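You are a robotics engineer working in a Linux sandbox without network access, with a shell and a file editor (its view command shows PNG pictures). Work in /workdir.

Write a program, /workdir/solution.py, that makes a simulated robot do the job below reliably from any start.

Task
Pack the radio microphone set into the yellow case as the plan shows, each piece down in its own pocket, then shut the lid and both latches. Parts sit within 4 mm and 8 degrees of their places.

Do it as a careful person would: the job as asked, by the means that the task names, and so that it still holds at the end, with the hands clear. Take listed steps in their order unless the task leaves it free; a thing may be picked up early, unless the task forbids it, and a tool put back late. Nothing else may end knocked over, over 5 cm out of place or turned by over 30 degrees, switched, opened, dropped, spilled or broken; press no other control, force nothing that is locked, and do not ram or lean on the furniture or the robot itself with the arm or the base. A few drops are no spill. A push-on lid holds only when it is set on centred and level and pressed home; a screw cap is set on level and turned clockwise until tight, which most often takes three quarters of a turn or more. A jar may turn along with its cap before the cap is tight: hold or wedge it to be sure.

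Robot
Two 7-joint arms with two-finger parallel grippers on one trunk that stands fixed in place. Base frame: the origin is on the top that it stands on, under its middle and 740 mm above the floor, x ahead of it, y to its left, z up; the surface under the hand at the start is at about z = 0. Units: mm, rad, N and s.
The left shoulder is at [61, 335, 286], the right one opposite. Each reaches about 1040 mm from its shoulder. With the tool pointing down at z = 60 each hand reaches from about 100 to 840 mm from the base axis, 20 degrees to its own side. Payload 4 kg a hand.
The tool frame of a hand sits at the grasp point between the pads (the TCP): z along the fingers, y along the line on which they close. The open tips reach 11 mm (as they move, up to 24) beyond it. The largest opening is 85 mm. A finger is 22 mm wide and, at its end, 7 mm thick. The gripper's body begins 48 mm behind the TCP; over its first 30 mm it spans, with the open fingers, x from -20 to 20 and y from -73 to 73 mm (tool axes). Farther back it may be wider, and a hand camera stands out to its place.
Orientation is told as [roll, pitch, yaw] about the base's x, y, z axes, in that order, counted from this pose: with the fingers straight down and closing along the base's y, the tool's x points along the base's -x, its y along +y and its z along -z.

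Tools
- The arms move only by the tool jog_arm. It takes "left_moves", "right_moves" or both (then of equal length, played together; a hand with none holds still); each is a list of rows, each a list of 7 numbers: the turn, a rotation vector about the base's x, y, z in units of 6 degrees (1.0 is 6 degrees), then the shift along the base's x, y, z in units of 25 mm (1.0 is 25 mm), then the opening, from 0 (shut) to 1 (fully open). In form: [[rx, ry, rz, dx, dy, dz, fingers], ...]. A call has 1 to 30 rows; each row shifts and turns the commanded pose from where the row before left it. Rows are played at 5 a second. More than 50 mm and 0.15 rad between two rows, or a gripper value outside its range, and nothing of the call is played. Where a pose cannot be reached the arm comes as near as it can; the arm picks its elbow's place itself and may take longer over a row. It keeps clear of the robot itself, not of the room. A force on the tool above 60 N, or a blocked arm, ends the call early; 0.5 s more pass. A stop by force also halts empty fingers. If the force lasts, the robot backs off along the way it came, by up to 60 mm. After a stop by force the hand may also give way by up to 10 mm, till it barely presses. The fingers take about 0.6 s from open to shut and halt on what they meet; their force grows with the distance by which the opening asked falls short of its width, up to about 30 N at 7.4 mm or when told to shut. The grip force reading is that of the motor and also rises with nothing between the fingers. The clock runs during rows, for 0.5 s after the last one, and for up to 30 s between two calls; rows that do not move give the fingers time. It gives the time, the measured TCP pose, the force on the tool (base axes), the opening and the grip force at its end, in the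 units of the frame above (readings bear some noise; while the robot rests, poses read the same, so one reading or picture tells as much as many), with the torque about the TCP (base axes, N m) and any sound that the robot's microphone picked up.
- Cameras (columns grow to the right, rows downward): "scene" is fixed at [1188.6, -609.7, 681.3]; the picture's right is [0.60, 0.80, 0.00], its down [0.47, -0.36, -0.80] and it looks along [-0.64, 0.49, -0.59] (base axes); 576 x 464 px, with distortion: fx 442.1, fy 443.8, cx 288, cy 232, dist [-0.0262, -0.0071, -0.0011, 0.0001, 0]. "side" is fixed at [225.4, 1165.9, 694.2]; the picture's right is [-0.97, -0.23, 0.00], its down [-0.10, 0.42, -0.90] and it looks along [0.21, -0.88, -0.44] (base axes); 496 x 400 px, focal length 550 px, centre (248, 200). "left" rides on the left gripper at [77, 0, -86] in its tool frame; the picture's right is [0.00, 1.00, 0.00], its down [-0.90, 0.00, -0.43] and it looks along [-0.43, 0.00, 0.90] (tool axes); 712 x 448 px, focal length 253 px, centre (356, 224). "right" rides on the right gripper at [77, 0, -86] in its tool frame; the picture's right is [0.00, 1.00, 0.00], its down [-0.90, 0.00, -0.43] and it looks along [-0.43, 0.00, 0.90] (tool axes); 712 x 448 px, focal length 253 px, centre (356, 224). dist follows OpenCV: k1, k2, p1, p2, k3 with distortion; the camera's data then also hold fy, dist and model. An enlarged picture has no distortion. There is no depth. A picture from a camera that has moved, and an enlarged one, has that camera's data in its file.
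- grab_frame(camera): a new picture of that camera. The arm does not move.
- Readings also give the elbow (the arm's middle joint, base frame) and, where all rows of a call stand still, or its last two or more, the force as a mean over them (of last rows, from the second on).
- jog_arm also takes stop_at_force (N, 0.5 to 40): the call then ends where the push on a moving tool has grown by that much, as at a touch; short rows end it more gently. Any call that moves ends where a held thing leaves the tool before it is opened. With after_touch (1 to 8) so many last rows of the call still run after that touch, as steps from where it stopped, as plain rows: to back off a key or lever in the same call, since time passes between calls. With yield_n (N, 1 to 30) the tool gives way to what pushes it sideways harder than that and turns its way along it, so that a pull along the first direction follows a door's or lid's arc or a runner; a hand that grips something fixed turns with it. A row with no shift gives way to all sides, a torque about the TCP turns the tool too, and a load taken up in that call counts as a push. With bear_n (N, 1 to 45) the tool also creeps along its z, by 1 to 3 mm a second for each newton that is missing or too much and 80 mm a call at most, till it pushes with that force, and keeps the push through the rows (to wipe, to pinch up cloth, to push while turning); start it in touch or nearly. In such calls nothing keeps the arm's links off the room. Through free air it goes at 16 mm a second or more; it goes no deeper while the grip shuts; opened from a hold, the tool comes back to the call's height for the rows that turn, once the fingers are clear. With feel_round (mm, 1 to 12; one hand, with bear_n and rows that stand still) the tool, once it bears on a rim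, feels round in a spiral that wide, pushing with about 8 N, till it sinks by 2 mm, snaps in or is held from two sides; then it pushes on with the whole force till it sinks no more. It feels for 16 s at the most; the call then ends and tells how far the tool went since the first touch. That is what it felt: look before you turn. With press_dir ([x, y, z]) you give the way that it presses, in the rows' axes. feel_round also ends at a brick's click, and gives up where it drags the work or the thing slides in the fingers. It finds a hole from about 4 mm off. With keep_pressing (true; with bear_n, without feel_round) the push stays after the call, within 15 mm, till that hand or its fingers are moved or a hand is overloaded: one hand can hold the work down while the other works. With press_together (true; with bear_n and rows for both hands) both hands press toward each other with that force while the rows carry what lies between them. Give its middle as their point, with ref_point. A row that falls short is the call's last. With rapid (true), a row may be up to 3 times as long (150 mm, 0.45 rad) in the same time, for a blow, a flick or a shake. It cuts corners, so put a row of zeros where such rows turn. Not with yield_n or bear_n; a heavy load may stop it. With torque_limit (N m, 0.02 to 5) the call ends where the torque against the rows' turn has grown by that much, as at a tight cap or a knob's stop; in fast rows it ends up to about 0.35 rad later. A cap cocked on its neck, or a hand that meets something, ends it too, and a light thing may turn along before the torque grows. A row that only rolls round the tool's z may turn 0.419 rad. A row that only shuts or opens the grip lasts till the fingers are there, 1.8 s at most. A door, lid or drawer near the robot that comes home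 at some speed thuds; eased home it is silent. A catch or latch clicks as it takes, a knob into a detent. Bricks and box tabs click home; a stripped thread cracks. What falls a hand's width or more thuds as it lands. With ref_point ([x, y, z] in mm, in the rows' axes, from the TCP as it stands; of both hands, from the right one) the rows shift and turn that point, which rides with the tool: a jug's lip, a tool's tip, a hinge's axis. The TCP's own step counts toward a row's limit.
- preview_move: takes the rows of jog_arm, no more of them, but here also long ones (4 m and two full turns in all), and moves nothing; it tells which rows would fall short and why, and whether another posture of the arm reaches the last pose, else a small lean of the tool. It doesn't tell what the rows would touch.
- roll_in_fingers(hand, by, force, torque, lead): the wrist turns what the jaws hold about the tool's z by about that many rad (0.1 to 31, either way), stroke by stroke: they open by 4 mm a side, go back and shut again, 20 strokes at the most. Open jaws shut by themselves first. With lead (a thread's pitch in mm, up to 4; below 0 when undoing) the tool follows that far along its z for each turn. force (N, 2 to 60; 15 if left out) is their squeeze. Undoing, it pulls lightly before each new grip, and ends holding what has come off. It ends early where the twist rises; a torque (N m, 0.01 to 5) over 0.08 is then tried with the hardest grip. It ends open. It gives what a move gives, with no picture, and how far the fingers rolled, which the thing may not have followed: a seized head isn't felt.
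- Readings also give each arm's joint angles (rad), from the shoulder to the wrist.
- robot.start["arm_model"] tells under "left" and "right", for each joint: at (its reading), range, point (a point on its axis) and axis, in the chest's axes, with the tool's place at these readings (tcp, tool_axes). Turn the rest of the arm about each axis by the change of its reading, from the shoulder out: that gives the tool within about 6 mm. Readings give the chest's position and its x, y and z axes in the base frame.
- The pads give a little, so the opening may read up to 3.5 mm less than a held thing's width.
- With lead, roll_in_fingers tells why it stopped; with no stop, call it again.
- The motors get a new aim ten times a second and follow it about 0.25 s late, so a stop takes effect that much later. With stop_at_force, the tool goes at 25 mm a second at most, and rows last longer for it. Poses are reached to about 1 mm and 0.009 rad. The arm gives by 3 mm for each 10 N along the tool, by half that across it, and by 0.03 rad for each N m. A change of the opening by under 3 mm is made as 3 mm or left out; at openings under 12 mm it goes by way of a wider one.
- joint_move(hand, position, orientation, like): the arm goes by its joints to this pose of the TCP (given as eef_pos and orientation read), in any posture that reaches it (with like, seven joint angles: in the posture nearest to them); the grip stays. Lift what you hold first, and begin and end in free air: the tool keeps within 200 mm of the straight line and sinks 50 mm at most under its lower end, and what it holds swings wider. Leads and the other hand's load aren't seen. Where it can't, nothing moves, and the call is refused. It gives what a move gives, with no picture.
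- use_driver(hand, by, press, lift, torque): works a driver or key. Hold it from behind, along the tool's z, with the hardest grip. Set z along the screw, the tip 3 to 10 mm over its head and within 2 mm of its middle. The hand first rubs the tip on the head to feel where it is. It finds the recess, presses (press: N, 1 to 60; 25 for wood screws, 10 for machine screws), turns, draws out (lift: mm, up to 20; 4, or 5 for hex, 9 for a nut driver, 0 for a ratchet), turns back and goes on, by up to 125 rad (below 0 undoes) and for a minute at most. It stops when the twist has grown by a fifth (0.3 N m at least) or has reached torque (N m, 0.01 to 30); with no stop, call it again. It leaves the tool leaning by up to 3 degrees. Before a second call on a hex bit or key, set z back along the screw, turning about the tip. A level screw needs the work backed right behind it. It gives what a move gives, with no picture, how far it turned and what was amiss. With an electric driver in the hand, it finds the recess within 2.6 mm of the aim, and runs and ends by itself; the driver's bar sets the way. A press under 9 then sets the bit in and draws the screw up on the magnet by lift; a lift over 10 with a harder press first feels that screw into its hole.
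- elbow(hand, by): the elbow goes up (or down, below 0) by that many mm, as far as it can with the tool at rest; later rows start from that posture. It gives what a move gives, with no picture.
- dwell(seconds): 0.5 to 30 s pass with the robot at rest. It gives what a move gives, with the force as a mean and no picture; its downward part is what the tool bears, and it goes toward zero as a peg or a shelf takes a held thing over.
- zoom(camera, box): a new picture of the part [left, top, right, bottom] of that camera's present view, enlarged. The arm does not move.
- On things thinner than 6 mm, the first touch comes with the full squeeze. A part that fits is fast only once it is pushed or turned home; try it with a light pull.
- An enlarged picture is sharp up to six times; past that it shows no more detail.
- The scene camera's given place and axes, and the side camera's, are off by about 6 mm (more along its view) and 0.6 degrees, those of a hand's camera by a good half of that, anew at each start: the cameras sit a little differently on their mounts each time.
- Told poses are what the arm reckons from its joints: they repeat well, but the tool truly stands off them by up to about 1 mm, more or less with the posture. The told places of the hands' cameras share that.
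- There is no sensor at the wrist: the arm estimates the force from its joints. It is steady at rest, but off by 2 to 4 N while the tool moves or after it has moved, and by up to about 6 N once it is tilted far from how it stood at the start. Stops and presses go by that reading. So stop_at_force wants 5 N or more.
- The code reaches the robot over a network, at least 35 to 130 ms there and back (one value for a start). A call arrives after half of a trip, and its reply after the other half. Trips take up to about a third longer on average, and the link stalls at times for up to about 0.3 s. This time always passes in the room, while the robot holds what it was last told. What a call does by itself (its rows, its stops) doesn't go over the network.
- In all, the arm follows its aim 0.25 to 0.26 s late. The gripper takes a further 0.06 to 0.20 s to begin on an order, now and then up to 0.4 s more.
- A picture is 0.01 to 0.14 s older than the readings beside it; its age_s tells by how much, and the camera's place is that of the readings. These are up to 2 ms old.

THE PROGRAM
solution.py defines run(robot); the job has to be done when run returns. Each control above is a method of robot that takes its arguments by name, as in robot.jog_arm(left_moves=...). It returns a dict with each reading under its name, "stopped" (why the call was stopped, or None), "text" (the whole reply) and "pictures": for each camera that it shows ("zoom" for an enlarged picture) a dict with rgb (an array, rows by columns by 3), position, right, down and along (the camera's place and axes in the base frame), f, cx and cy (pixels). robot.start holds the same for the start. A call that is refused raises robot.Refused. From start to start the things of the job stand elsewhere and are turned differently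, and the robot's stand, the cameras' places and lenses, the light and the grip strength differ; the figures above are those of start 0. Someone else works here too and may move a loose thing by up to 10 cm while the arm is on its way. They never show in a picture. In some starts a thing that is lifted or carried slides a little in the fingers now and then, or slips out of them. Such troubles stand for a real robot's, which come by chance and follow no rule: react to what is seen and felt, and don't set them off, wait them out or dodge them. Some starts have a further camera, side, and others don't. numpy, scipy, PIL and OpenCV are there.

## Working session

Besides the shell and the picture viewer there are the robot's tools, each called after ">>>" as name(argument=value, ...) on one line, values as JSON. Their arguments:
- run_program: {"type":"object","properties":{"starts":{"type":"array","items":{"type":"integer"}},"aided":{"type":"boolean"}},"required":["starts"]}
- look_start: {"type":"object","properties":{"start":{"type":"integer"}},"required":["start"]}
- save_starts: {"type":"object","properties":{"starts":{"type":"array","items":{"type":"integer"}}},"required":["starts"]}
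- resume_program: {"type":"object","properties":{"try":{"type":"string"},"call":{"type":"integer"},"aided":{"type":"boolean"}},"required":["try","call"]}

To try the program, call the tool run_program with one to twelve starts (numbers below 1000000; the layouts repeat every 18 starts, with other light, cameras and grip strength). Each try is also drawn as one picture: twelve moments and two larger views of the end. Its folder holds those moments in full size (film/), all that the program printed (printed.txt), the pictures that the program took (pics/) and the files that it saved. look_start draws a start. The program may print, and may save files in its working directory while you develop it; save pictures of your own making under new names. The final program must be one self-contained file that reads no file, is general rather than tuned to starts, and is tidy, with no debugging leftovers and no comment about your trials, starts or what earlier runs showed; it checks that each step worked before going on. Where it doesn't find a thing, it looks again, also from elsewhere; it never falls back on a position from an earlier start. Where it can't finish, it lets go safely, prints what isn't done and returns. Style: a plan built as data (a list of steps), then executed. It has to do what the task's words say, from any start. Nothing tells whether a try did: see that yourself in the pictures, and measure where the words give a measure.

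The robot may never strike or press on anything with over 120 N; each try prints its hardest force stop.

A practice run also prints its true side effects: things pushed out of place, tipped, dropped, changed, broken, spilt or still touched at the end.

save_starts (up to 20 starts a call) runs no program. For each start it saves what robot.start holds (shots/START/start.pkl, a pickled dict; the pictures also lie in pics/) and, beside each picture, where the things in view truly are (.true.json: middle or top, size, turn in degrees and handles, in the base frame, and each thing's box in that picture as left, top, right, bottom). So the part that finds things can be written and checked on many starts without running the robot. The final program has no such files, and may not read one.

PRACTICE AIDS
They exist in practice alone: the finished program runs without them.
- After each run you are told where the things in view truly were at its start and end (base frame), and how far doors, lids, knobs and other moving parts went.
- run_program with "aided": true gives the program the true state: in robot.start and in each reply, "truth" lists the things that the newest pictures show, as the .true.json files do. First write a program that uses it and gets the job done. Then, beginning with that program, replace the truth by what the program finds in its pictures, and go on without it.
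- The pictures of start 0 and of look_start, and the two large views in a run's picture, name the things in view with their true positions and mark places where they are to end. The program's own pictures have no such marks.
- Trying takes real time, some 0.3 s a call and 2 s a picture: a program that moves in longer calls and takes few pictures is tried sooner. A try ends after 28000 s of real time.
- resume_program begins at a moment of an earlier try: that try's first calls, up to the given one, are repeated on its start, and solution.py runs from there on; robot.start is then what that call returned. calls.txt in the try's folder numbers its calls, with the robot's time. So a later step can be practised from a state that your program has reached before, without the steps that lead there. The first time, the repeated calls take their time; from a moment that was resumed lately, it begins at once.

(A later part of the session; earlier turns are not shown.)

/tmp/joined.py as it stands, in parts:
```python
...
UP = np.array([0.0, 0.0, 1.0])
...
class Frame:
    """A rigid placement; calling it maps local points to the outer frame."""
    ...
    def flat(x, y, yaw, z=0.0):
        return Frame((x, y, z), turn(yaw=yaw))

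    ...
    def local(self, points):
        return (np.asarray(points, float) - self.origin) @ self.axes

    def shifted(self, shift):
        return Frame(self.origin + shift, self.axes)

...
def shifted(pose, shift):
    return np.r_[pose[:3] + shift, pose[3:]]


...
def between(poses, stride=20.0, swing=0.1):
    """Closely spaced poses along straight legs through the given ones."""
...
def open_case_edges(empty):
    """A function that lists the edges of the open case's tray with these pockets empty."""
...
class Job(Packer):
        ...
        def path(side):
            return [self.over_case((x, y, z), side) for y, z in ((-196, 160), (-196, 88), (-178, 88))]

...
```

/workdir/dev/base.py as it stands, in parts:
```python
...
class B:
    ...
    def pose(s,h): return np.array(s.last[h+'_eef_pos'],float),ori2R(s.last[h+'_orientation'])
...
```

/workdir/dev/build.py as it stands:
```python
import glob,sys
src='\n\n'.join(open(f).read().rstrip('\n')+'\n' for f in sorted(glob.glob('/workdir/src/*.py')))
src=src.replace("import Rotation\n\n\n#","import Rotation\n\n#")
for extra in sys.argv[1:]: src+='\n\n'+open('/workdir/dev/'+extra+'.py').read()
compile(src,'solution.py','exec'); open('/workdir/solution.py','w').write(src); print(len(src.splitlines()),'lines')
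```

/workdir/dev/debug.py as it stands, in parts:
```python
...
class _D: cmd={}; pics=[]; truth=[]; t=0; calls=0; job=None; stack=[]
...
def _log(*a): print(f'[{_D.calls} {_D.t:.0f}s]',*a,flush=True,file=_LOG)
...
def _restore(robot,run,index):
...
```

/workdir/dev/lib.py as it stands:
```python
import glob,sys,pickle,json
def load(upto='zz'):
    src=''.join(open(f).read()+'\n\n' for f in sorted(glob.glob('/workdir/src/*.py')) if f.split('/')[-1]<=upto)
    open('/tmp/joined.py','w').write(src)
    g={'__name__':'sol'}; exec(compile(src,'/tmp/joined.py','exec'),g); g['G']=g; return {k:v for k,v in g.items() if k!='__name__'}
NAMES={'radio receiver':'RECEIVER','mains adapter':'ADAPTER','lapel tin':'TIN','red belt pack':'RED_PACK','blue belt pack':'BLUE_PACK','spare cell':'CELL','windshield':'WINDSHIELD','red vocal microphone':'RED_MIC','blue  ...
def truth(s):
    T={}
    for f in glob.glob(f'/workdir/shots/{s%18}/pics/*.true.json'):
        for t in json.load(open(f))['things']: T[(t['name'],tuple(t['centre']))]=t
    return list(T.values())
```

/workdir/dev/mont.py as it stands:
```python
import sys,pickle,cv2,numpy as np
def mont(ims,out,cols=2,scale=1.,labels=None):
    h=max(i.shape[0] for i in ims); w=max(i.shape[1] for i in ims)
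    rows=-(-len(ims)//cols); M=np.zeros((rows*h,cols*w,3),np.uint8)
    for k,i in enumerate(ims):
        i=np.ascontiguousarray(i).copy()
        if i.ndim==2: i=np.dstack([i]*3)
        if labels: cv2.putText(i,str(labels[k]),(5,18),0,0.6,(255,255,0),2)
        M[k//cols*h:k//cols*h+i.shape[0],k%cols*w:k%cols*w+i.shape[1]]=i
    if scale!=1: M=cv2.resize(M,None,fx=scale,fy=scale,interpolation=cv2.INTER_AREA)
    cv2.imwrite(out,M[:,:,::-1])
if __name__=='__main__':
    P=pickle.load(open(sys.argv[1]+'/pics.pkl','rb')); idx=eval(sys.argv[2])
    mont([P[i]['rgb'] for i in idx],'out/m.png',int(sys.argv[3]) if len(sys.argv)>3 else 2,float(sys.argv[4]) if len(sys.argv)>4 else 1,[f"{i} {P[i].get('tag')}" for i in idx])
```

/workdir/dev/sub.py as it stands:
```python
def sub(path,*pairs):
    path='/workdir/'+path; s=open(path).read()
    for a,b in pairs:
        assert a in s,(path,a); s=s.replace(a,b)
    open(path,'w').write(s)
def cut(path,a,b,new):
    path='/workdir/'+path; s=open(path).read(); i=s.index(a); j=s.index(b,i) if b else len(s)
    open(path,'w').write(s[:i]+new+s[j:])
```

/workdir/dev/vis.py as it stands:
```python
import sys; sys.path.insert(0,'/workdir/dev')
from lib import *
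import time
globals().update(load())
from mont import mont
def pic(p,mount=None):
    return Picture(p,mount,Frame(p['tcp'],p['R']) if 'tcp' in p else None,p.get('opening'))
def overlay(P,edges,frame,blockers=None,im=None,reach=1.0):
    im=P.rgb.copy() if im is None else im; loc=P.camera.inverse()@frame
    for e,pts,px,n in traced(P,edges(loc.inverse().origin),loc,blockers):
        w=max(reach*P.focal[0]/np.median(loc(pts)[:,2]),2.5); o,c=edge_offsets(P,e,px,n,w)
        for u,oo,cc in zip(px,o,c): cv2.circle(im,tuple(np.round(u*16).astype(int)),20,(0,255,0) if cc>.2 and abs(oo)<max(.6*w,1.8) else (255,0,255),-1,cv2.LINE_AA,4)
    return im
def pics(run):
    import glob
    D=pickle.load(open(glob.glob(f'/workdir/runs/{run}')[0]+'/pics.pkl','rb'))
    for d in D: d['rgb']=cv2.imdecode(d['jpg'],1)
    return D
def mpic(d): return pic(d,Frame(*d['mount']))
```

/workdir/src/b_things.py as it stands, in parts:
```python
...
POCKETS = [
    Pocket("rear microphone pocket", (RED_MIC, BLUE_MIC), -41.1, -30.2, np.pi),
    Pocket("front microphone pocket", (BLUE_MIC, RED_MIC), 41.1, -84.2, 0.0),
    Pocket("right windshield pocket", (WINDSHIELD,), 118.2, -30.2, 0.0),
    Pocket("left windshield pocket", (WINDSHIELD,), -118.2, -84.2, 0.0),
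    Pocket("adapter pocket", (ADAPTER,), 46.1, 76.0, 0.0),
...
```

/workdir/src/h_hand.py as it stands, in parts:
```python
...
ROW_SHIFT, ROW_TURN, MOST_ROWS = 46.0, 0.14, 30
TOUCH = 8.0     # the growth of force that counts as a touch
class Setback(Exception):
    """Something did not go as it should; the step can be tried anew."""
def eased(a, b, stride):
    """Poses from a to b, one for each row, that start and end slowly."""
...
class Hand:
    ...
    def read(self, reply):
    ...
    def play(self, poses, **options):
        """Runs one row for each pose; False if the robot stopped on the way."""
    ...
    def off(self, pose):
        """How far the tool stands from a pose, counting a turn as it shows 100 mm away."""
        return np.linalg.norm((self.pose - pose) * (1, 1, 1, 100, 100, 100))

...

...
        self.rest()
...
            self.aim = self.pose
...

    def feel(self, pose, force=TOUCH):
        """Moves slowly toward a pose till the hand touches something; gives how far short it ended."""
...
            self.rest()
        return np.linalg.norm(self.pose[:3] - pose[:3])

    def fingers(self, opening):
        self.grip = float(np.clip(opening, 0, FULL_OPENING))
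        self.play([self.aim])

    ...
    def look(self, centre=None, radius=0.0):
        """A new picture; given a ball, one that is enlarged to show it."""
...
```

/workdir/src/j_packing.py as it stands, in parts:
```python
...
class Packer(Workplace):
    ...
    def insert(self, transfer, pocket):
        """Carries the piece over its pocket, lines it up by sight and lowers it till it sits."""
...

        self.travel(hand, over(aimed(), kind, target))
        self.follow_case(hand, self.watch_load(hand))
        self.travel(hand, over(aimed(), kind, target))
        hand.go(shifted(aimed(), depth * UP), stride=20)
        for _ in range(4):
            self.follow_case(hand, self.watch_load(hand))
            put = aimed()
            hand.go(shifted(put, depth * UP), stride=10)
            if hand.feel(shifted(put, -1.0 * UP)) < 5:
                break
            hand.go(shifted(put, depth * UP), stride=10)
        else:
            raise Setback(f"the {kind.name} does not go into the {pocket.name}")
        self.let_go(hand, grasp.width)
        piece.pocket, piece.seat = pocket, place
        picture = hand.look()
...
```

```bash
cd /workdir && cat runs/013_start4/log.txt | cut -c1-160
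```

```text
[86 184s] choose red microphone left [ 764. -184.  114.] [  -0.   37. -225.] w30.0 twist 0.0 tcost 0.0 legs 1 
[90 200s] arrive [-0.7 -0.4 -1.3] [-0.4  -0.16 -0.41] [ 0.412  1.243 -0.672  0.688  0.693  0.702 -0.061]
[91 201s] dwell [ 0.  -0.6 -0.2] [-0.29 -0.05 -0.18] [ 0.412  1.243 -0.672  0.686  0.693  0.702 -0.063]
[92 202s] dwell [ 0.  -0.6 -0.3] [-0.29 -0.05 -0.18] [ 0.412  1.243 -0.672  0.686  0.693  0.702 -0.063]
[93 203s] dwell [ 0.  -0.6 -0.3] [-0.29 -0.05 -0.18] [ 0.412  1.243 -0.672  0.686  0.693  0.702 -0.063]
[94 204s] go (0, 0, -30) [ 0.7 -0.5  3.4] [-0.4   0.24 -0.18] [ 0.41   1.271 -0.651  0.71   0.7    0.644 -0.079]
[95 205s]   dwell [0.  0.2 0.3] [-0.29 -0.05 -0.18] [ 0.41   1.274 -0.651  0.709  0.7    0.648 -0.077]
[96 206s]   still row [-0.1  0.2  0.2] [-0.29 -0.05 -0.18] [ 0.41   1.274 -0.651  0.709  0.7    0.646 -0.077]
[97 207s] go (0, 0, 0) [ 0.  -0.6  0.4] [-0.4  -0.05 -0.18] [ 0.414  1.239 -0.663  0.686  0.681  0.7   -0.059]
[98 208s]   dwell [ 0.2 -0.3  0. ] [-0.29 -0.05 -0.18] [ 0.414  1.241 -0.663  0.686  0.681  0.7   -0.059]
[99 209s]   still row [ 0.2 -0.3  0.1] [-0.29 -0.05 -0.18] [ 0.414  1.241 -0.663  0.686  0.681  0.7   -0.059]
[100 210s] go (0, 0, -30) [ 1.2 -1.   3.4] [-0.4   0.29 -0.07] [ 0.405  1.276 -0.679  0.707  0.735  0.651 -0.091]
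[101 211s]   dwell [ 0.4 -0.4 -0.2] [-0.29 -0.05 -0.18] [ 0.405  1.281 -0.679  0.705  0.733  0.654 -0.089]
[102 211s]   still row [ 0.4 -0.4  0. ] [-0.29 -0.05 -0.18] [ 0.405  1.281 -0.679  0.705  0.733  0.654 -0.089]
[103 212s] go (0, 0, -33) [ 0.1 -0.3 -0.8] [-0.29 -0.11 -0.07] [ 0.407  1.285 -0.675  0.707  0.735  0.649 -0.089]
[104 213s]   dwell [ 0.  -0.1  0. ] [-0.29 -0.05 -0.18] [ 0.405  1.285 -0.675  0.707  0.735  0.649 -0.089]
[105 214s]   still row [ 0.  -0.1 -0.1] [-0.29 -0.05 -0.18] [ 0.405  1.285 -0.675  0.707  0.735  0.649 -0.089]
[106 215s] go (0, 0, -36) [ 0.1 -0.4 -0.3] [-0.29 -0.05 -0.18] [ 0.407  1.288 -0.674  0.709  0.735  0.644 -0.091]
[107 216s]   dwell [ 0.3 -0.3 -0.1] [-0.29 -0.05 -0.18] [ 0.405  1.288 -0.674  0.709  0.735  0.644 -0.091]
[108 217s]   still row [ 0.3 -0.3 -0.1] [-0.29 -0.05 -0.18] [ 0.405  1.288 -0.674  0.709  0.735  0.644 -0.091]
[109 218s] go (0, 0, -33) [ 0.1 -0.2  0.3] [-0.29 -0.05 -0.18] [ 0.405  1.283 -0.675  0.709  0.733  0.648 -0.091]
[110 219s]   dwell [-0.1 -0.2 -0.1] [-0.29 -0.05 -0.18] [ 0.405  1.283 -0.675  0.709  0.733  0.648 -0.091]
[111 219s]   still row [ 0.  -0.2  0. ] [-0.29 -0.05 -0.18] [ 0.405  1.283 -0.675  0.709  0.733  0.648 -0.091]
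[112 221s] go (-60, 40, 0) [ 0.1  0.6 -0.6] [-0.4   0.07 -0.07] [ 0.335  1.049 -0.579  1.141  0.761  0.464 -0.288]
[113 222s]   dwell [ 0.1  0.2 -0.6] [-0.34 -0.05 -0.07] [ 0.333  1.051 -0.583  1.136  0.759  0.469 -0.283]
[114 222s]   still row [ 0.1  0.2 -0.5] [-0.34 -0.05 -0.07] [ 0.333  1.051 -0.583  1.136  0.759  0.469 -0.284]
[115 223s] go (-60, 40, -30) [-0.1 -0.5 -0.2] [-0.29 -0.11 -0.18] [ 0.349  1.086 -0.543  1.148  0.773  0.412 -0.307]
[116 224s]   dwell [ 0.   0.1 -0.2] [-0.29 -0.05 -0.18] [ 0.347  1.084 -0.541  1.152  0.773  0.41  -0.309]
[117 225s]   still row [-0.1  0.1 -0.3] [-0.29 -0.05 -0.18] [ 0.347  1.086 -0.541  1.152  0.773  0.408 -0.309]
[118 226s] go (-60, 40, 0) [ 0.5 -0.1  0.5] [-0.4   0.07 -0.07] [ 0.337  1.049 -0.576  1.136  0.749  0.468 -0.278]
[119 227s]   dwell [ 0.  -0.2 -0.2] [-0.29 -0.05 -0.18] [ 0.337  1.049 -0.576  1.136  0.749  0.468 -0.278]
[120 228s]   still row [ 0.  -0.2 -0.1] [-0.29 -0.05 -0.18] [ 0.337  1.049 -0.576  1.136  0.749  0.468 -0.278]
[121 230s] go (-150, 100, 60) [-0.6 -0.2  0.6] [-0.4   0.07 -0.18] [ 0.264  0.744 -0.55   1.562  0.768  0.335 -0.436]
[122 231s]   dwell [-0.2 -0.3 -0.5] [-0.29 -0.05 -0.18] [ 0.262  0.747 -0.552  1.559  0.768  0.339 -0.433]
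[123 231s]   still row [-0.2 -0.3 -0.4] [-0.29 -0.05 -0.18] [ 0.262  0.745 -0.552  1.559  0.768  0.339 -0.433]
[124 232s] go (-150, 100, 30) [ 0.  -0.7  0.5] [-0.29  0.07 -0.18] [ 0.307  0.775 -0.469  1.588  0.798  0.253 -0.478]
[125 233s]   dwell [-0.2 -0.4  0.1] [-0.29 -0.05 -0.18] [ 0.309  0.775 -0.469  1.588  0.798  0.255 -0.478]
[126 234s]   still row [-0.2 -0.4  0.1] [-0.29 -0.05 -0.18] [ 0.309  0.775 -0.469  1.588  0.798  0.255 -0.478]
[127 235s] go (-150, 100, 60) [-0.7 -0.2  0.1] [-0.29 -0.16 -0.07] [ 0.264  0.744 -0.548  1.56   0.759  0.339 -0.428]
[128 236s]   dwell [-0.4 -0.1  0. ] [-0.29 -0.05 -0.18] [ 0.264  0.744 -0.548  1.56   0.759  0.337 -0.428]
[129 237s]   still row [-0.4 -0.1  0. ] [-0.29 -0.05 -0.18] [ 0.264  0.744 -0.548  1.56   0.759  0.337 -0.428]
[129 237s] END cpu 1 pics 0
```

```bash
cd /workdir && python - <<'E'
import sys; sys.path.insert(0,'dev')
from sub import *
cut('src/h_hand.py','    def go(self','    def fingers(','''    def rest(self):
        """Lets the arm come to rest."""
        self.read(self.robot.dwell(seconds=0.5))

    def go(self, *poses, stride=ROW_SHIFT):
        """Moves through free air along straight legs, and comes to rest."""
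        legs = [eased(a, b, stride) for a, b in zip((self.aim, *poses), poses) if np.abs(b - a).max() > 1e-6]
        if legs and not self.play(np.concatenate(legs)):
            raise Setback(f"the {self.side} hand was stopped: {self.stopped}")
        self.rest()
        if self.off(self.aim) > 4:
            self.aim = self.pose
            raise Setback(f"the {self.side} hand fell short")

    def feel(self, pose, force=TOUCH):
        """Moves slowly toward a pose till the hand touches something; gives how far short it ended."""
        if self.play(between([self.aim, pose], stride=5.0)[1:], stop_at_force=force):
            self.rest()
        return np.linalg.norm(self.pose[:3] - pose[:3])

''')
sub('src/j_packing.py',(', stride=10, within=0.8)',', stride=10)'))
E
grep -n "within" src/*.py; python dev/build.py x1 debug
```

```text
src/g_finding.py:128:    """The open case's frame, wherever it stands within reach of a point, or None."""
src/h_hand.py:127:        """How well (0 to 1) the camera shows each point from a pose; it shows best from within near."""
2013 lines
```

>>> resume_program(try="011_start4", call=85, aided=true)

```text
start 4: the program ran to its end; ended at 631 s after 307 calls; force stops 0; side effects: radio set pack blue is still touched; picture: runs/014_start4/film.png
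truly, at the start (base frame, mm): yellow case middle [391.0, -94.0, 31.0], turned 134.0 degrees; radio receiver middle [643.0, -338.0, 32.0], turned 126.0 degrees; mains adapter middle [-40.0, 157.0, 28.0], turned -146.0 degrees; lapel tin middle [146.0, -9.0, 26.0], turned 7.0 degrees; red belt pack middle [234.0, 83.0, 33.0], turned 49.0 degrees; blue belt pack middle [736.0, -270.0, 33.0], turned 108.0 degrees; spare cell middle [636.0, -83.0, 29.0], turned -63.0 degrees; spare cell middle [100.0, 135.0, 29.0], turned 142.0 degrees; windshield middle [503.0, -358.0, 30.0], turned 1.0 degrees; windshield middle [176.0, 164.0, 30.0], turned -52.0 degrees; red vocal microphone middle [761.0, -183.0, 19.0], turned -45.0 degrees; blue vocal microphone middle [323.0, 233.0, 19.0], turned 132.0 degrees; yellow case lid middle [260.0, -221.0, 183.0], turned to 100.0 degrees (shut 0.0, open 100.0); yellow case right latch middle [442.0, 96.0, 23.0], turned to 70.0 degrees (shut 0.0, open 70.0); yellow case left latch middle [582.0, -47.0, 23.0], turned to 70.0 degrees (shut 0.0, open 70.0); packing plan middle [442.0, -584.0, 133.0], turned 137.0 degrees
truly, at the end (base frame, mm): yellow case middle [391.0, -93.0, 31.0], turned 134.0 degrees; radio receiver middle [389.0, -200.0, 58.0], turned 134.0 degrees; mains adapter middle [304.0, -112.0, 54.0], turned 134.0 degrees; lapel tin middle [254.0, -62.0, 52.0], turned 135.0 degrees; red belt pack middle [452.0, -188.0, 59.0], turned 135.0 degrees; blue belt pack middle [436.0, -126.0, 90.0], turned -46.0 degrees; spare cell middle [344.0, -79.0, 55.0], turned 134.0 degrees; spare cell middle [300.0, -31.0, 55.0], turned 135.0 degrees; windshield middle [532.0, -120.0, 56.0], turned 128.0 degrees; windshield middle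 [329.0, 12.0, 56.0], turned 174.0 degrees; red vocal microphone middle [443.0, -99.0, 54.0], turned -46.0 degrees; blue vocal microphone middle [422.0, -7.0, 54.0], turned 134.0 degrees; yellow case left latch middle [582.0, -47.0, 23.0], turned to 70.0 degrees (shut 0.0, open 70.0); yellow case lid middle [260.0, -221.0, 183.0], turned to 100.0 degrees (shut 0.0, open 100.0); yellow case right latch middle [442.0, 96.0, 23.0], turned to 70.0 degrees (shut 0.0, open 70.0)
truly, parts that move: yellow case lid turns from 0 (shut) to 100 (open) degrees: 100 at the start, 100 to 100 on the way, 100 at the end; yellow case right latch turns from 0 (shut) to 70 (open) degrees: 70 at the start, 70 to 70 on the way, 70 at the end; yellow case left latch turns from 0 (shut) to 70 (open) degrees: 70 at the start, 70 to 70 on the way, 70 at the end
Traceback (most recent call last):
  File "solution.py", line 1998, in run
    _run(_R(robot))
    ~~~~^^^^^^^^^^^
  File "solution.py", line 1924, in run
    for p in POCKETS: j.pack(p)
                      ~~~~~~^^^
  File "solution.py", line 1719, in pack
    self.insert(chosen[0], pocket)
    ~~~~~~~~~~~^^^^^^^^^^^^^^^^^^^
  File "solution.py", line 1983, in g
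    try: r=f(*a,**k)
           ~^^^^^^^^
  File "solution.py", line 1688, in insert
    hand.go(shifted(put, depth * UP), stride=10)
    ~~~~~~~^^^^^^^^^^^^^^^^^^^^^^^^^^^^^^^^^^^^^
  File "solution.py", line 1328, in go
    raise Setback(f"the {self.side} hand fell short")
<run_path>.Setback: the right hand fell short
```

```bash
cd /workdir && d=$(ls -d runs/* | tail -1); echo $d; cat $d/log.txt | grep -v survey | cut -c1-190
```

```text
runs/014_start4
[86 184s] choose red microphone left [ 764. -184.  114.] [  -0.   37. -225.] w30.0 twist 0.0 tcost 0.0 legs 1 
[93 202s] review   #0 True [('phone', '[ 0.7 -1.5  0. ] 0.2')] 
[97 208s] feel   short 0.4 [ 0.3 -0.1 -0.3] F [0.5 0.5 2.7] 
[98 209s] fingers   0 -> 30.0 
[103 217s] see_held   #1 red microphone 0.67 shown 0.55 moved [-0.7  0.7  1.6] [-0.3 -0.   0.2] err [ 1.3 -2.1 -1.9] -0.1 tilt 0 
[103 217s] follow_case   case [390.4 -94.8] 134.38 err [-0.6 -0.8] 0.4 
[108 222s] see_held   #2 red microphone 0.73 shown 0.54 moved [-0.   0.2 -0.4] [-0.  -0.3  0. ] err [ 0.7 -1.6 -0.2] 0.3 tilt 3 
[108 222s] follow_case   case [390.4 -94.8] 134.39 err [-0.6 -0.8] 0.4 
[112 226s] feel   short 1.2 [ 0.3 -1.1  0.4] F [ 1.5 -0.8  0. ] 
[116 231s] follow_case   case [390.  -94.8] 134.37 err [-1.  -0.8] 0.4 
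[116 231s] sits   #3 True red microphone 0.67 shown 0.99 [ 0.  -2.6  0. ] seat-err [ 2.4 -0.1 -0. ] 0.4 tilt 13 
[116 231s] choose blue microphone left [319. 239. 114.] [  -0.  -14. -228.] w30.0 twist 0.0 tcost 0.0 legs 1 
[119 237s] review   #4 True [('phone', '[-0.3 -1.4 -0. ] -0.2')] 
[123 242s] feel   short 0.7 [-0.2 -0.5  0.5] F [ 0.5 -0.6  2.8] 
[124 244s] fingers   0 -> 30.0 
[129 250s] see_held   #5 blue microphone 0.80 shown 0.56 moved [-0.1  0.4  1.4] [-0.1 -0.3 -0.1] err [-0.8 -0.3 -1.2] 0.3 tilt 1 
[129 250s] follow_case   case [390.  -94.5] 134.33 err [-1.  -0.5] 0.3 
[134 255s] see_held   #6 blue microphone 0.79 shown 0.57 moved [-0.2 -0.   0.1] [ 0.  -0.1 -0. ] err [-0.3 -0.9 -0.6] 0.4 tilt 1 
[134 255s] follow_case   case [390.2 -94.4] 134.37 err [-0.8 -0.4] 0.4 
[138 259s] feel   short 1.5 [-0.2 -0.9  1.1] F [ 1.6  0.1 -1. ] 
[142 263s] follow_case   case [390.3 -94.3] 134.30 err [-0.7 -0.3] 0.3 
[142 263s] sits   #7 True blue microphone 0.86 shown 0.89 [-0.2  1.7 -1.3] seat-err [0.8 0.9 0. ] 0.3 tilt 15 
[142 263s] choose windshield left [178. 161. 125.] [   0.   12. -391.] w42 twist 0.0 tcost 0.0 legs 1 cpu 2.9
[146 276s] review   #8 True [('hield', '[-0.8 -0.4 -0. ] 51.8')] 
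[150 281s] feel   short 1.3 [-0.2 -1.2  0.4] F [0.8 1.6 3.1] 
[151 283s]   STOP jog_arm stopped in row 1 (left hand): the held thing left the tool; the commanded pose is now the measured one
[157 298s] see_held   #9 windshield 0.81 shown 0.67 moved [ 2.3  1.5 -1. ] [-0.3 -0.1 -0. ] err [ 1.4 -0.1  1.7] 51.0 tilt 1 
[157 298s] follow_case   case [390.8 -94.2] 134.31 err [-0.2 -0.2] 0.3 
[162 303s] see_held   #10 windshield 0.76 shown 0.64 moved [ 0.3 -0.1 -0.6] [-0.1 -0.1 -0. ] err [1.9 0.5 2.1] 51.5 tilt 0 
[162 303s] follow_case   case [391.  -94.1] 134.37 err [-0.  -0.1] 0.4 
[166 308s] feel   short 0.5 [0.3 0.3 0.4] F [1.2 0.2 4.5] 
[170 311s] follow_case   case [390.6 -94.1] 134.35 err [-0.4 -0.1] 0.3 
[170 311s] sits   #11 True windshield 0.80 shown 0.67 [ 0.6 -0.7  1. ] seat-err [ 0.6 -0.5  0. ] 50.3 tilt 0 
[170 311s] choose windshield right [ 503. -359.  123.] [-0. -0. 91.] w42 twist 0.0 tcost 0.0 legs 4 cpu 1.5
[176 327s] review   #12 True [('hield', '[ 0.8 -0.5 -0. ] -1.0')] 
[180 332s] feel   short 2.0 [-0.1  1.7  1.1] F [1.6 0.3 0.8] 
[186 344s] see_held   #13 windshield 0.83 shown 0.65 moved [2.8 0.9 0. ] [-0.1 -0.1  0. ] err [ 1.6 -0.2  2.1] 3.8 tilt 0 
[186 344s] follow_case   case [391.3 -94.6] 134.18 err [ 0.3 -0.6] 0.2 
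[191 348s] see_held   #14 windshield 0.78 shown 0.67 moved [ 0.6  0.1 -0.2] [ 0.  -0.1  0. ] err [ 2.9 -0.1  2.2] 3.8 tilt 0 
[191 348s] follow_case   case [391.3 -94.6] 134.17 err [ 0.3 -0.6] 0.2 
[195 353s] feel   short 2.5 [0.5 1.6 1.8] F [2.6 1.1 3.4] 
[199 357s] follow_case   case [391.4 -94.8] 134.22 err [ 0.4 -0.8] 0.2 
[199 357s] sits   #15 True windshield 0.81 shown 0.64 [0.9 0.2 0.8] seat-err [ 2.2 -0.8  0. ] 6.2 tilt 0 
[199 357s] choose mains adapter right [-38. 157. 129.] [ -0. -12. 214.] w36 twist 0.0 tcost 0.0 legs 1 
[202 363s] review   #16 True [('apter', '[ 0.7  0.1 -0. ] -0.1')] 
[206 369s] feel   short 2.5 [1.  1.7 1.6] F [2.7 0.9 3.2] 
[207 371s] fingers   0 -> 36.0 
[212 380s] see_held   #17 mains adapter 0.84 shown 0.65 moved [-1.5 -0.2  2.8] [ 0.   0.  -0.2] err [ 1.4 -0.4 -0.9] 0.1 tilt 0 
[212 380s] follow_case   case [391.2 -93.2] 134.30 err [0.2 0.8] 0.3 
[217 384s] see_held   #18 mains adapter 0.88 shown 0.65 moved [ 0.4 -0.3 -0.3] [-0. -0.  0.] err [ 0.9  0.2 -0.3] 0.1 tilt 0 
[217 384s] follow_case   case [391.4 -93.2] 134.20 err [0.4 0.8] 0.2 
[221 389s] feel   short 2.7 [0.8 1.8 1.8] F [ 1.8 -0.7  1. ] 
[225 393s] follow_case   case [391.3 -93.2] 134.32 err [0.3 0.8] 0.3 
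[225 393s] sits   #19 True mains adapter 0.90 shown 0.79 [ 0.5 -0.9 -0.1] seat-err [ 0.8 -1.3 -0. ] 0.3 tilt 0 
[225 393s] choose lapel tin right [151.  -9. 126.] [  0.  -0. 157.] w42 twist 0.0 tcost 0.0 legs 5 cpu 1.8
[228 400s] review   #20 True [('l tin', '[1.4 0.3 0. ] -0.3')] 
[232 406s] feel   short 2.7 [0.6 2.1 1.5] F [1.3 0.  2.3] 
[233 407s] fingers   0 -> 42.0 
[238 418s] see_held   #21 lapel tin 0.75 shown 0.77 moved [-1.2  0.1  1.9] [-0.1 -0.3 -0. ] err [ 1.1 -0.3 -0.4] -0.1 tilt 0 
[238 418s] follow_case   case [392.8 -94.8] 134.21 err [ 1.8 -0.8] 0.2 
[243 422s] see_held   #22 lapel tin 0.84 shown 0.76 moved [0.1 0.5 0.4] [-0.2  0.  -0. ] err [ 0.9  0.6 -1. ] -0.1 tilt 1 
[243 422s] follow_case   case [392.8 -94.6] 134.22 err [ 1.8 -0.6] 0.2 
[246 425s] feel   short 22.2 [ 0.4  2.  22.1] F [1.5 0.5 0.8] 
[249 427s] see_held   #23 lapel tin 0.83 shown 0.77 moved [-0.2 -0.1 -0.2] [-0.1  0.2 -0. ] err [ 0.8 -0.2 -1.2] -0.6 tilt 0 
[249 427s] follow_case   case [392.7 -94.7] 134.24 err [ 1.7 -0.7] 0.2 
[253 432s] feel   short 0.3 [-0.1 -0.2  0.1] F [ 0.4 -0.6  1.5] 
[257 436s] follow_case   case [392.8 -94.9] 134.22 err [ 1.8 -0.9] 0.2 
[257 436s] sits   #24 True lapel tin 0.75 shown 0.73 [-0.5  0.5 -2.3] seat-err [ 0.4  0.3 -0. ] -0.8 tilt 0 
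[257 436s] choose receiver right [ 642. -338.  135.] [ -0.  -0. 126.] w42 twist 0.0 tcost 0.0 legs 1 
[261 445s] review   #25 True [('eiver', '[ 0.6 -0.3 -0. ] -0.1')] 
[265 451s] feel   short 0.7 [-0.5 -0.1  0.5] F [2.4 0.9 2. ] 
[266 452s] fingers   0 -> 42.0 
[271 460s] see_held   #26 receiver 0.72 shown 0.83 moved [-0.1 -0.  -1.5] [ 0.2  0.2 -0.1] err [ 1.  -0.9  2.1] 0.2 tilt 0 
[271 460s] follow_case   case [391.8 -93.5] 134.25 err [0.8 0.5] 0.2 
[276 464s] see_held   #27 receiver 0.76 shown 0.83 moved [ 0.3 -0.2  2.7] [ 0.   0.1 -0. ] err [ 0.8 -0.  -0.7] 0.2 tilt 0 
[276 464s] follow_case   case [391.6 -93.6] 134.27 err [0.6 0.4] 0.3 
[280 469s] feel   short 0.4 [-0.2  0.1  0.3] F [ 1.4  1.8 -2.7] 
[284 473s] follow_case   case [390.9 -94.2] 134.61 err [-0.1 -0.2] 0.6 
[284 473s] sits   #28 True receiver 0.84 shown 0.89 [ 0.2 -0.2 -0.5] seat-err [ 1.6 -1.1  0. ] 0.6 tilt 0 
[284 473s] choose spare cell right [100. 135. 131.] [  0.  -0. 142.] w20 twist 0.0 tcost 0.0 legs 1 
[287 479s] review   #29 True [(' cell', '[ 0.7 -0.4 -0. ] -0.1')] 
[291 484s] feel   short 0.8 [-0.6  0.5  0.4] F [0.3 1.8 1.2] 
[292 485s] fingers   0 -> 19.9 
[297 492s] see_held   #30 spare cell 0.70 shown 0.62 moved [-0.   0.   1.6] [ 0.   0.1 -0. ] err [ 0.9  0.3 -1.4] -0.4 tilt 0 
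[297 492s] follow_case   case [391.7 -93.8] 134.26 err [0.7 0.2] 0.3 
[302 497s] see_held   #31 spare cell 0.73 shown 0.64 moved [-0.2 -0.3  1.2] [ 0.1  0.3 -0. ] err [ 0.9  0.  -2.5] 0.2 tilt 0 
[302 497s] follow_case   case [391.8 -93.9] 134.18 err [0.8 0.1] 0.2 
[306 502s] feel   short 1.0 [-0.2  0.2  0.9] F [0.1 2.5 0.8] 
[310 506s] follow_case   case [391.9 -93.6] 134.22 err [0.9 0.4] 0.2 
[310 506s] sits   #32 True spare cell 0.83 shown 0.83 [-0.2  0.  -1.3] seat-err [ 0.6 -0.3 -0. ] -0.8 tilt 0 
[310 506s] choose spare cell right [637. -84. 131.] [ -0.  -0. 297.] w20 twist 0.0 tcost 0.0 legs 1 
[314 516s] review   #33 True [(' cell', '[ 1.1 -1.  -0. ] 0.5')] 
[318 521s] feel   short 1.5 [-1.2  0.2  0.8] F [2.4 0.8 0.7] 
[319 523s] fingers   0 -> 19.9 
[325 535s] see_held   #34 spare cell 0.64 shown 0.63 moved [-0.2 -0.3  3.9] [-0.2  0.6  0.1] err [ 0.   0.6 -3. ] 0.4 tilt 0 
[325 535s] follow_case   case [391.9 -93.5] 134.26 err [0.9 0.5] 0.3 
[330 540s] see_held   #35 spare cell 0.75 shown 0.63 moved [ 0.5  0.2 -1.4] [ 0.  -0.2 -0. ] err [ 0.5  0.3 -1.6] 0.4 tilt 1 
[330 540s] follow_case   case [391.8 -93.6] 134.21 err [0.8 0.4] 0.2 
[334 545s] feel   short 1.5 [-1.   0.1  1.2] F [0.1 1.8 1.1] 
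[338 549s] follow_case   case [391.8 -93.5] 134.30 err [0.8 0.5] 0.3 
[338 549s] sits   #36 True spare cell 0.82 shown 0.83 [-0.   1.  -1.2] seat-err [ 2.6  0.3 -0. ] 0.3 tilt 0 
[338 549s] choose red belt pack right [235.  82. 139.] [ -0.  -0. 230.] w22 twist 0.0 tcost 0.0 legs 1 
[341 556s] review   #37 True [(' pack', '[ 0.6 -0.7 -0. ] -0.5')] 
[345 561s] feel   short 1.8 [-1.2  0.3  1.2] F [1.7 0.6 2. ] 
[346 562s] fingers   0 -> 22.1 
[351 572s] see_held   #38 red belt pack 0.91 shown 0.71 moved [-0.3  0.4  2.6] [0.  0.2 0.1] err [ 1.  -0.4 -1.5] -0.1 tilt 0 
[351 572s] follow_case   case [392.7 -93.5] 134.47 err [1.7 0.5] 0.5 
[356 576s] see_held   #39 red belt pack 0.90 shown 0.69 moved [-0.1 -0.3 -0.1] [0. 0. 0.] err [ 1.2 -0.7 -1.9] 0.3 tilt 0 
[356 576s] follow_case   case [392.1 -94. ] 134.18 err [ 1.1 -0. ] 0.2 
[360 581s] feel   short 1.7 [-0.8  0.7  1.4] F [ 2.1  0.9 -0.7] 
[364 585s] follow_case   case [392.2 -93.9] 134.68 err [1.2 0.1] 0.7 
[364 585s] sits   #40 True red belt pack 0.91 shown 0.86 [ 1.1  0.9 -0.9] seat-err [ 2.5 -1.1  0. ] 0.7 tilt 0 
[364 585s] choose blue belt pack right [ 736. -272.  139.] [ -0.  -0. 107.] w22 twist 0.0 tcost 0.0 legs 1 
[368 596s] review   #41 True [(' pack', '[ 0.7 -1.2 -0. ] -0.3')] 
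[372 602s] feel   short 1.7 [-0.6  0.4  1.5] F [1.1 1.1 3.6] 
[373 603s] fingers   0 -> 22.1 
[378 611s] see_held   #42 blue belt pack 0.84 shown 0.68 moved [ 0.  -0.3  2.6] [ 0.   0.2 -0.1] err [ 0.8 -0.3 -1.5] -0.3 tilt 0 
[378 611s] follow_case   case [391.8 -93.5] 134.22 err [0.8 0.5] 0.2 
[383 616s] see_held   #43 blue belt pack 0.88 shown 0.68 moved [-0.3 -0.   0.7] [ 0.  0. -0.] err [ 0.8 -0.1 -2.3] 0.2 tilt 0 
[383 616s] follow_case   case [387.2 -91.5] 134.14 err [-3.8  2.5] 0.1 
[386 619s] feel   short 20.9 [-0.5  0.3 20.9] F [1.4 3.5 1.6] 
[389 621s] see_held   #44 blue belt pack 0.88 shown 0.68 moved [ 0.2  0.2 -0.4] [-0.1  0.   0. ] err [ 0.5 -0.4 -1.6] 0.2 tilt 0 
[389 621s] follow_case   case [ 450.1 -155.7] -45.90 err [ 59.1 -61.7] -179.9 
[392 631s] insert SETBACK the right hand fell short
[392 631s] END cpu 19 pics 45
```

```bash
cd /workdir && sed -n '1,22p' runs/014_start4/moves.txt | cut -c1-200; cat > dev/o1.py <<'E'
from vis import *
D=pics('014_start4'); ims=[]
for i in (42,43,44):
    d=D[i]; P=mpic(d); st=d['state']; case=Frame(*st['case'])
    empty=[p for k,p in enumerate(POCKETS) if k not in [q[2] for q in st['pieces']]]
    ims.append(overlay(P,open_case_edges(empty),Frame.flat(391.7,-93.7,np.radians(134.25))))
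mont(ims,'/workdir/out/m.png',2,1.0)
E
cd dev && python o1.py
```

```text
87 190.7 jog_arm right 30 pos [ 292.3 -585.7  376.6] err [0.2 0.1 0.6] open 85.2 F [1.2, 0.5, 0.8] {} None ['take']
88 192.7 jog_arm right 7 pos [ 260.1 -598.8  386.8] err [0.2 0.3 0.8] open 85.2 F [2.0, 1.8, 0.5] {} None ['take']
90 200.3 jog_arm left 30 pos [ 758.  -176.   116.6] err [-0.  -0.9 -0. ] open 58.3 F [1.6, -0.4, 2.3] {} None ['take']
91 201.3 jog_arm left 2 pos [ 763.3 -184.   113.2] err [-0.4 -0.1 -0.4] open 58.3 F [1.3, -0.3, 1.0] {} None ['take']
94 203.5 jog_arm left 1 pos [ 762.9 -185.5   86.2] err [ 0.8 -0.8  2.6] open 58.3 F [0.1, -0.8, 2.6] {} None ['take']
96 207.0 jog_arm left 9 pos [ 762.3 -184.8   38.6] err [ 0.2 -0.1  0. ] open 58.3 F [0.5, 0.5, 2.6] {'stop_at_force': 8.0} None ['feel']
98 209.2 jog_arm left 1 pos [ 762.5 -184.6   38.6] err [0.4 0.1 0. ] open 30.0 F [1.0, 0.9, 2.7] {} None ['fingers']
99 211.0 jog_arm left 6 pos [ 761.6 -185.2  113.6] err [-0.5 -0.5  0. ] open 30.0 F [1.2, -0.7, -1.7] {} None ['take']
101 216.1 jog_arm left 17 pos [ 442.  -104.2  145. ] err [-0.4 -1.   0.4] open 30.0 F [1.7, 0.1, -1.6] {} None ['insert']
104 218.1 jog_arm left 1 pos [ 441.3 -103.2  147.1] err [-0.5 -0.1  0.8] open 30.0 F [0.5, 0.0, -2.2] {} None ['insert']
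106 220.6 jog_arm left 4 pos [ 441.6 -103.9   94.6] err [-0.2 -0.8  0.3] open 30.0 F [1.5, -0.2, -0.5] {} None ['insert']
109 222.6 jog_arm left 1 pos [ 442.1 -103.8   94.1] err [ 0.  -0.8  0.1] open 30.0 F [1.6, -0.4, -0.3] {} None ['insert']
111 225.3 jog_arm left 5 pos [ 442.3 -104.1   74.6] err [ 0.2 -1.1  0.6] open 30.0 F [0.9, -0.2, -0.2] {'stop_at_force': 8.0} None ['feel']
113 227.8 jog_arm left 1 pos [ 442.3 -104.    74.6] err [ 0.2 -1.   0.6] open 38.4 F [1.2, -0.3, 0.8] {} None ['fingers']
114 230.1 jog_arm left 5 pos [ 442.  -103.6  148.5] err [-0.1 -0.6 -0.5] open 38.4 F [0.9, -1.0, 1.0] {} None ['insert']
117 235.5 jog_arm left 12 pos [318.3 238.  113.7] err [-0.9 -1.1 -0. ] open 58.3 F [0.4, 0.3, 0.1] {} None ['take']
120 237.8 jog_arm left 1 pos [316.  238.2  83.5] err [-0.1 -1.  -0.2] open 58.3 F [0.8, 1.3, 3.3] {} None ['take']
122 241.2 jog_arm left 9 pos [315.5 238.7  39.1] err [-0.6 -0.5  0.4] open 58.1 F [0.5, -0.6, 2.8] {'stop_at_force': 8.0} None ['feel']
124 243.5 jog_arm left 1 pos [316.  238.2  39.5] err [-0.1 -1.   0.8] open 30.0 F [0.4, -0.4, 2.8] {} None ['fingers']
125 245.2 jog_arm left 6 pos [315.5 238.1 114.6] err [-0.6 -1.1  0.9] open 30.0 F [0.4, 1.2, -1.9] {} None ['take']
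127 249.3 jog_arm left 12 pos [4.133e+02 3.000e-01 1.443e+02] err [-0.7 -0.9 -0. ] open 30.0 F [-0.2, 3.5, -1.7] {} None ['insert']
130 251.4 jog_arm left 1 pos [414.7   1.2 146.9] err [ 0.2 -0.4  1.3] open 30.0 F [-0.1, 2.3, -1.2] {} None ['insert']
```

View /workdir/out/m.png

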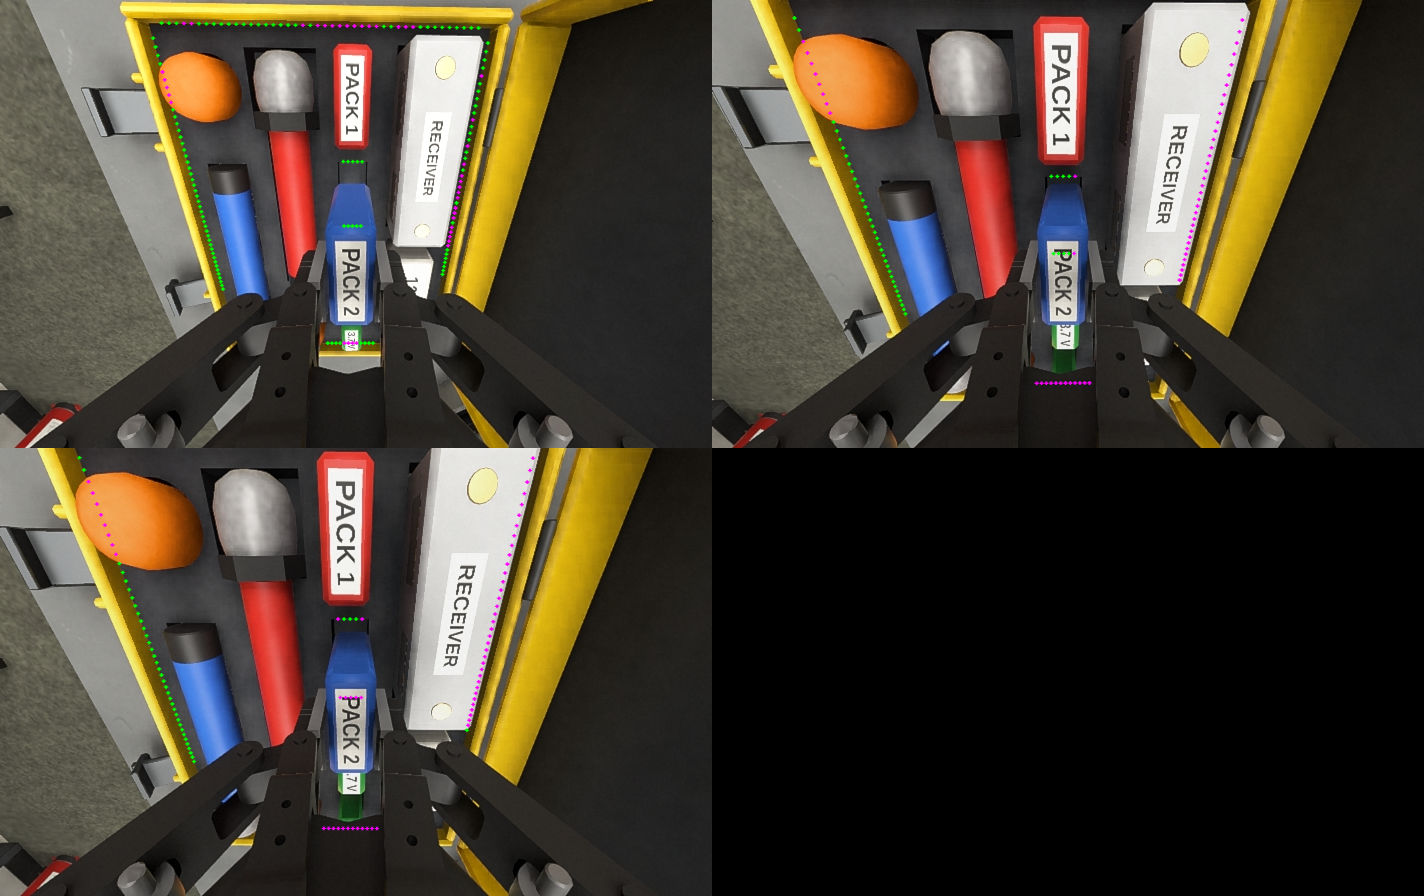

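```bash
cd /workdir && cat > dev/x2.py <<'E'
def run(robot):
    j=_restore(robot,'014_start4',2); h=j.hands[0]; h.aim=h.pose; h.grip=0
    c=j.scene.case.frame; tc=Frame.flat(391,-94,np.radians(134))
    def show(t):
        h.look(); m=[t for t in _D.truth if t['name']=='red vocal microphone'][0]
        _log(t,'tcp',tc.local(h.pose[:3]).round(1),'open',h.opening,'mic',tc.local(m['centre']).round(1),{k:v for k,v in m.items() if k not in('box','name','size','centre')},h.force)
    show('held')
    h.rest(); show('held')
    for o in (29,33,38):
        h.fingers(o); show(f'open {o}')
    for k in range(3): robot.dwell(seconds=2); show('wait')
    for dz in (5,10,40):
        h.go(shifted(h.aim,dz*UP)); show(f'up {dz}')
    for k in range(3): robot.dwell(seconds=3); show('wait')
E
python dev/build.py x2 debug
```

```text
2019 lines
```

>>> resume_program(try="014_start4", call=112, aided=true)

```text
start 4: the program ran to its end; ended at 258 s after 31 calls; force stops 0; side effects: none; picture: runs/015_start4/film.png
truly, at the start (base frame, mm): yellow case middle [391.0, -94.0, 31.0], turned 134.0 degrees; radio receiver middle [643.0, -338.0, 32.0], turned 126.0 degrees; mains adapter middle [-40.0, 157.0, 28.0], turned -146.0 degrees; lapel tin middle [146.0, -9.0, 26.0], turned 7.0 degrees; red belt pack middle [234.0, 83.0, 33.0], turned 49.0 degrees; blue belt pack middle [736.0, -270.0, 33.0], turned 108.0 degrees; spare cell middle [636.0, -83.0, 29.0], turned -63.0 degrees; spare cell middle [100.0, 135.0, 29.0], turned 142.0 degrees; windshield middle [503.0, -358.0, 30.0], turned 1.0 degrees; windshield middle [176.0, 164.0, 30.0], turned -52.0 degrees; red vocal microphone middle [761.0, -183.0, 19.0], turned -45.0 degrees; blue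 vocal microphone middle [323.0, 233.0, 19.0], turned 132.0 degrees; yellow case lid middle [260.0, -221.0, 183.0], turned to 100.0 degrees (shut 0.0, open 100.0); yellow case right latch middle [442.0, 96.0, 23.0], turned to 70.0 degrees (shut 0.0, open 70.0); yellow case left latch middle [582.0, -47.0, 23.0], turned to 70.0 degrees (shut 0.0, open 70.0); packing plan middle [442.0, -584.0, 133.0], turned 137.0 degrees
truly, at the end (base frame, mm): yellow case middle [391.0, -94.0, 31.0], turned 134.0 degrees; radio receiver middle [643.0, -338.0, 32.0], turned 126.0 degrees; mains adapter middle [-40.0, 157.0, 28.0], turned -146.0 degrees; lapel tin middle [146.0, -9.0, 26.0], turned 7.0 degrees; red belt pack middle [234.0, 83.0, 33.0], turned 49.0 degrees; blue belt pack middle [736.0, -270.0, 33.0], turned 108.0 degrees; spare cell middle [636.0, -83.0, 29.0], turned -63.0 degrees; spare cell middle [100.0, 135.0, 29.0], turned 142.0 degrees; windshield middle [503.0, -358.0, 30.0], turned 1.0 degrees; windshield middle [176.0, 164.0, 30.0], turned -52.0 degrees; red vocal microphone middle [440.0, -102.0, 54.0], turned -46.0 degrees; blue vocal microphone middle [323.0, 233.0, 19.0], turned 132.0 degrees; yellow case left latch middle [582.0, -47.0, 23.0], turned to 70.0 degrees (shut 0.0, open 70.0); yellow case lid middle [260.0, -221.0, 183.0], turned to 100.0 degrees (shut 0.0, open 100.0); yellow case right latch middle [442.0, 96.0, 23.0], turned to 70.0 degrees (shut 0.0, open 70.0); packing plan middle [442.0, -584.0, 133.0], turned 137.0 degrees
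truly, parts that move: yellow case lid turns from 0 (shut) to 100 (open) degrees: 100 at the start, 100 to 100 on the way, 100 at the end; yellow case right latch turns from 0 (shut) to 70 (open) degrees: 70 at the start, 70 to 70 on the way, 70 at the end; yellow case left latch turns from 0 (shut) to 70 (open) degrees: 70 at the start, 70 to 70 on the way, 70 at the end
```

```bash
cd /workdir && d=$(ls -d runs/* | tail -1); echo $d; cat $d/log.txt | grep -v survey | cut -c1-250; cd dev; python show2.py 015_start4 "[0,3,4,7,10,13]" "(230,20,480,330)" 2>&1 | tail -1; cat show2.py
```

```text
runs/015_start4
[110 227s] held tcp [-42.6 -30.3  74.3] open 30.0 mic [-39.1 -30.4  54. ] {'yaw': -46.0, 'tilt': 0, 'foot_top_z': [33.0, 75.0]} [ 0.9 -0.6 -2.1]
[112 229s] held tcp [-42.6 -30.3  74.4] open 30.0 mic [-39.1 -30.4  54. ] {'yaw': -46.0, 'tilt': 0, 'foot_top_z': [33.0, 76.0]} [ 0.9 -0.5 -2.1]
[114 230s] open 29 tcp [-42.2 -30.   74.8] open 29.5 mic [-39.8 -29.7  54. ] {'yaw': -46.0, 'tilt': 14, 'foot_top_z': [28.0, 80.0]} [-0.4 -0.8 -0.3]
[116 232s] open 33 tcp [-42.1 -30.1  74.7] open 33.6 mic [-39.8 -29.7  54. ] {'yaw': -46.0, 'tilt': 15, 'foot_top_z': [27.0, 80.0]} [ 0.1 -0.5 -0.3]
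[118 232s] open 38 tcp [-42.1 -30.1  74.7] open 38.4 mic [-39.8 -29.7  54. ] {'yaw': -46.0, 'tilt': 15, 'foot_top_z': [27.0, 80.0]} [ 0.2 -0.5 -0.3]
[120 235s] wait tcp [-42.1 -30.1  74.7] open 38.4 mic [-39.8 -29.7  54. ] {'yaw': -46.0, 'tilt': 15, 'foot_top_z': [27.0, 80.0]} [ 0.2 -0.5 -0.3]
[122 238s] wait tcp [-42.1 -30.1  74.7] open 38.4 mic [-39.8 -29.7  54. ] {'yaw': -46.0, 'tilt': 15, 'foot_top_z': [27.0, 80.0]} [ 0.2 -0.5 -0.3]
[124 240s] wait tcp [-42.1 -30.1  74.7] open 38.4 mic [-39.8 -29.7  54. ] {'yaw': -46.0, 'tilt': 15, 'foot_top_z': [27.0, 80.0]} [ 0.2 -0.5 -0.3]
[127 242s] up 5 tcp [-41.8 -29.8  79.4] open 38.4 mic [-39.8 -29.7  54. ] {'yaw': -46.0, 'tilt': 15, 'foot_top_z': [27.0, 80.0]} [ 0.4 -0.8 -0.7]
[130 244s] up 10 tcp [-42.  -30.6  89.6] open 38.4 mic [-39.8 -29.7  54. ] {'yaw': -46.0, 'tilt': 15, 'foot_top_z': [27.0, 80.0]} [ 0.9 -2.9 -0.3]
[133 246s] up 40 tcp [-42.1 -30.2 128.8] open 38.4 mic [-39.8 -29.7  54. ] {'yaw': -46.0, 'tilt': 15, 'foot_top_z': [27.0, 80.0]} [ 0.2 -2.  -0.1]
[135 250s] wait tcp [-42.1 -30.2 128.8] open 38.4 mic [-39.8 -29.7  54. ] {'yaw': -46.0, 'tilt': 15, 'foot_top_z': [27.0, 80.0]} [ 0.2 -2.  -0.1]
[137 254s] wait tcp [-42.1 -30.2 128.8] open 38.4 mic [-39.8 -29.7  54. ] {'yaw': -46.0, 'tilt': 15, 'foot_top_z': [27.0, 80.0]} [ 0.2 -2.  -0.1]
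[139 258s] wait tcp [-42.1 -30.2 128.8] open 38.4 mic [-39.8 -29.7  54. ] {'yaw': -46.0, 'tilt': 15, 'foot_top_z': [27.0, 80.0]} [ 0.2 -2.  -0.1]
[139 258s] END cpu 1 pics 14
from vis import *
D=pics(sys.argv[1]); idx=eval(sys.argv[2]); ims=[]
box=eval(sys.argv[3]) if len(sys.argv)>3 else (200,120,512,400)
for i in idx:
    im=D[i]['rgb'][box[1]:box[3],box[0]:box[2]]; k=500/im.shape[1]; ims.append(cv2.resize(im,None,fx=k,fy=k,interpolation=cv2.INTER_CUBIC))
mont(ims,'/workdir/out/m.png',3,1,[f"{i} {D[i]['tag']}" for i in idx])
```

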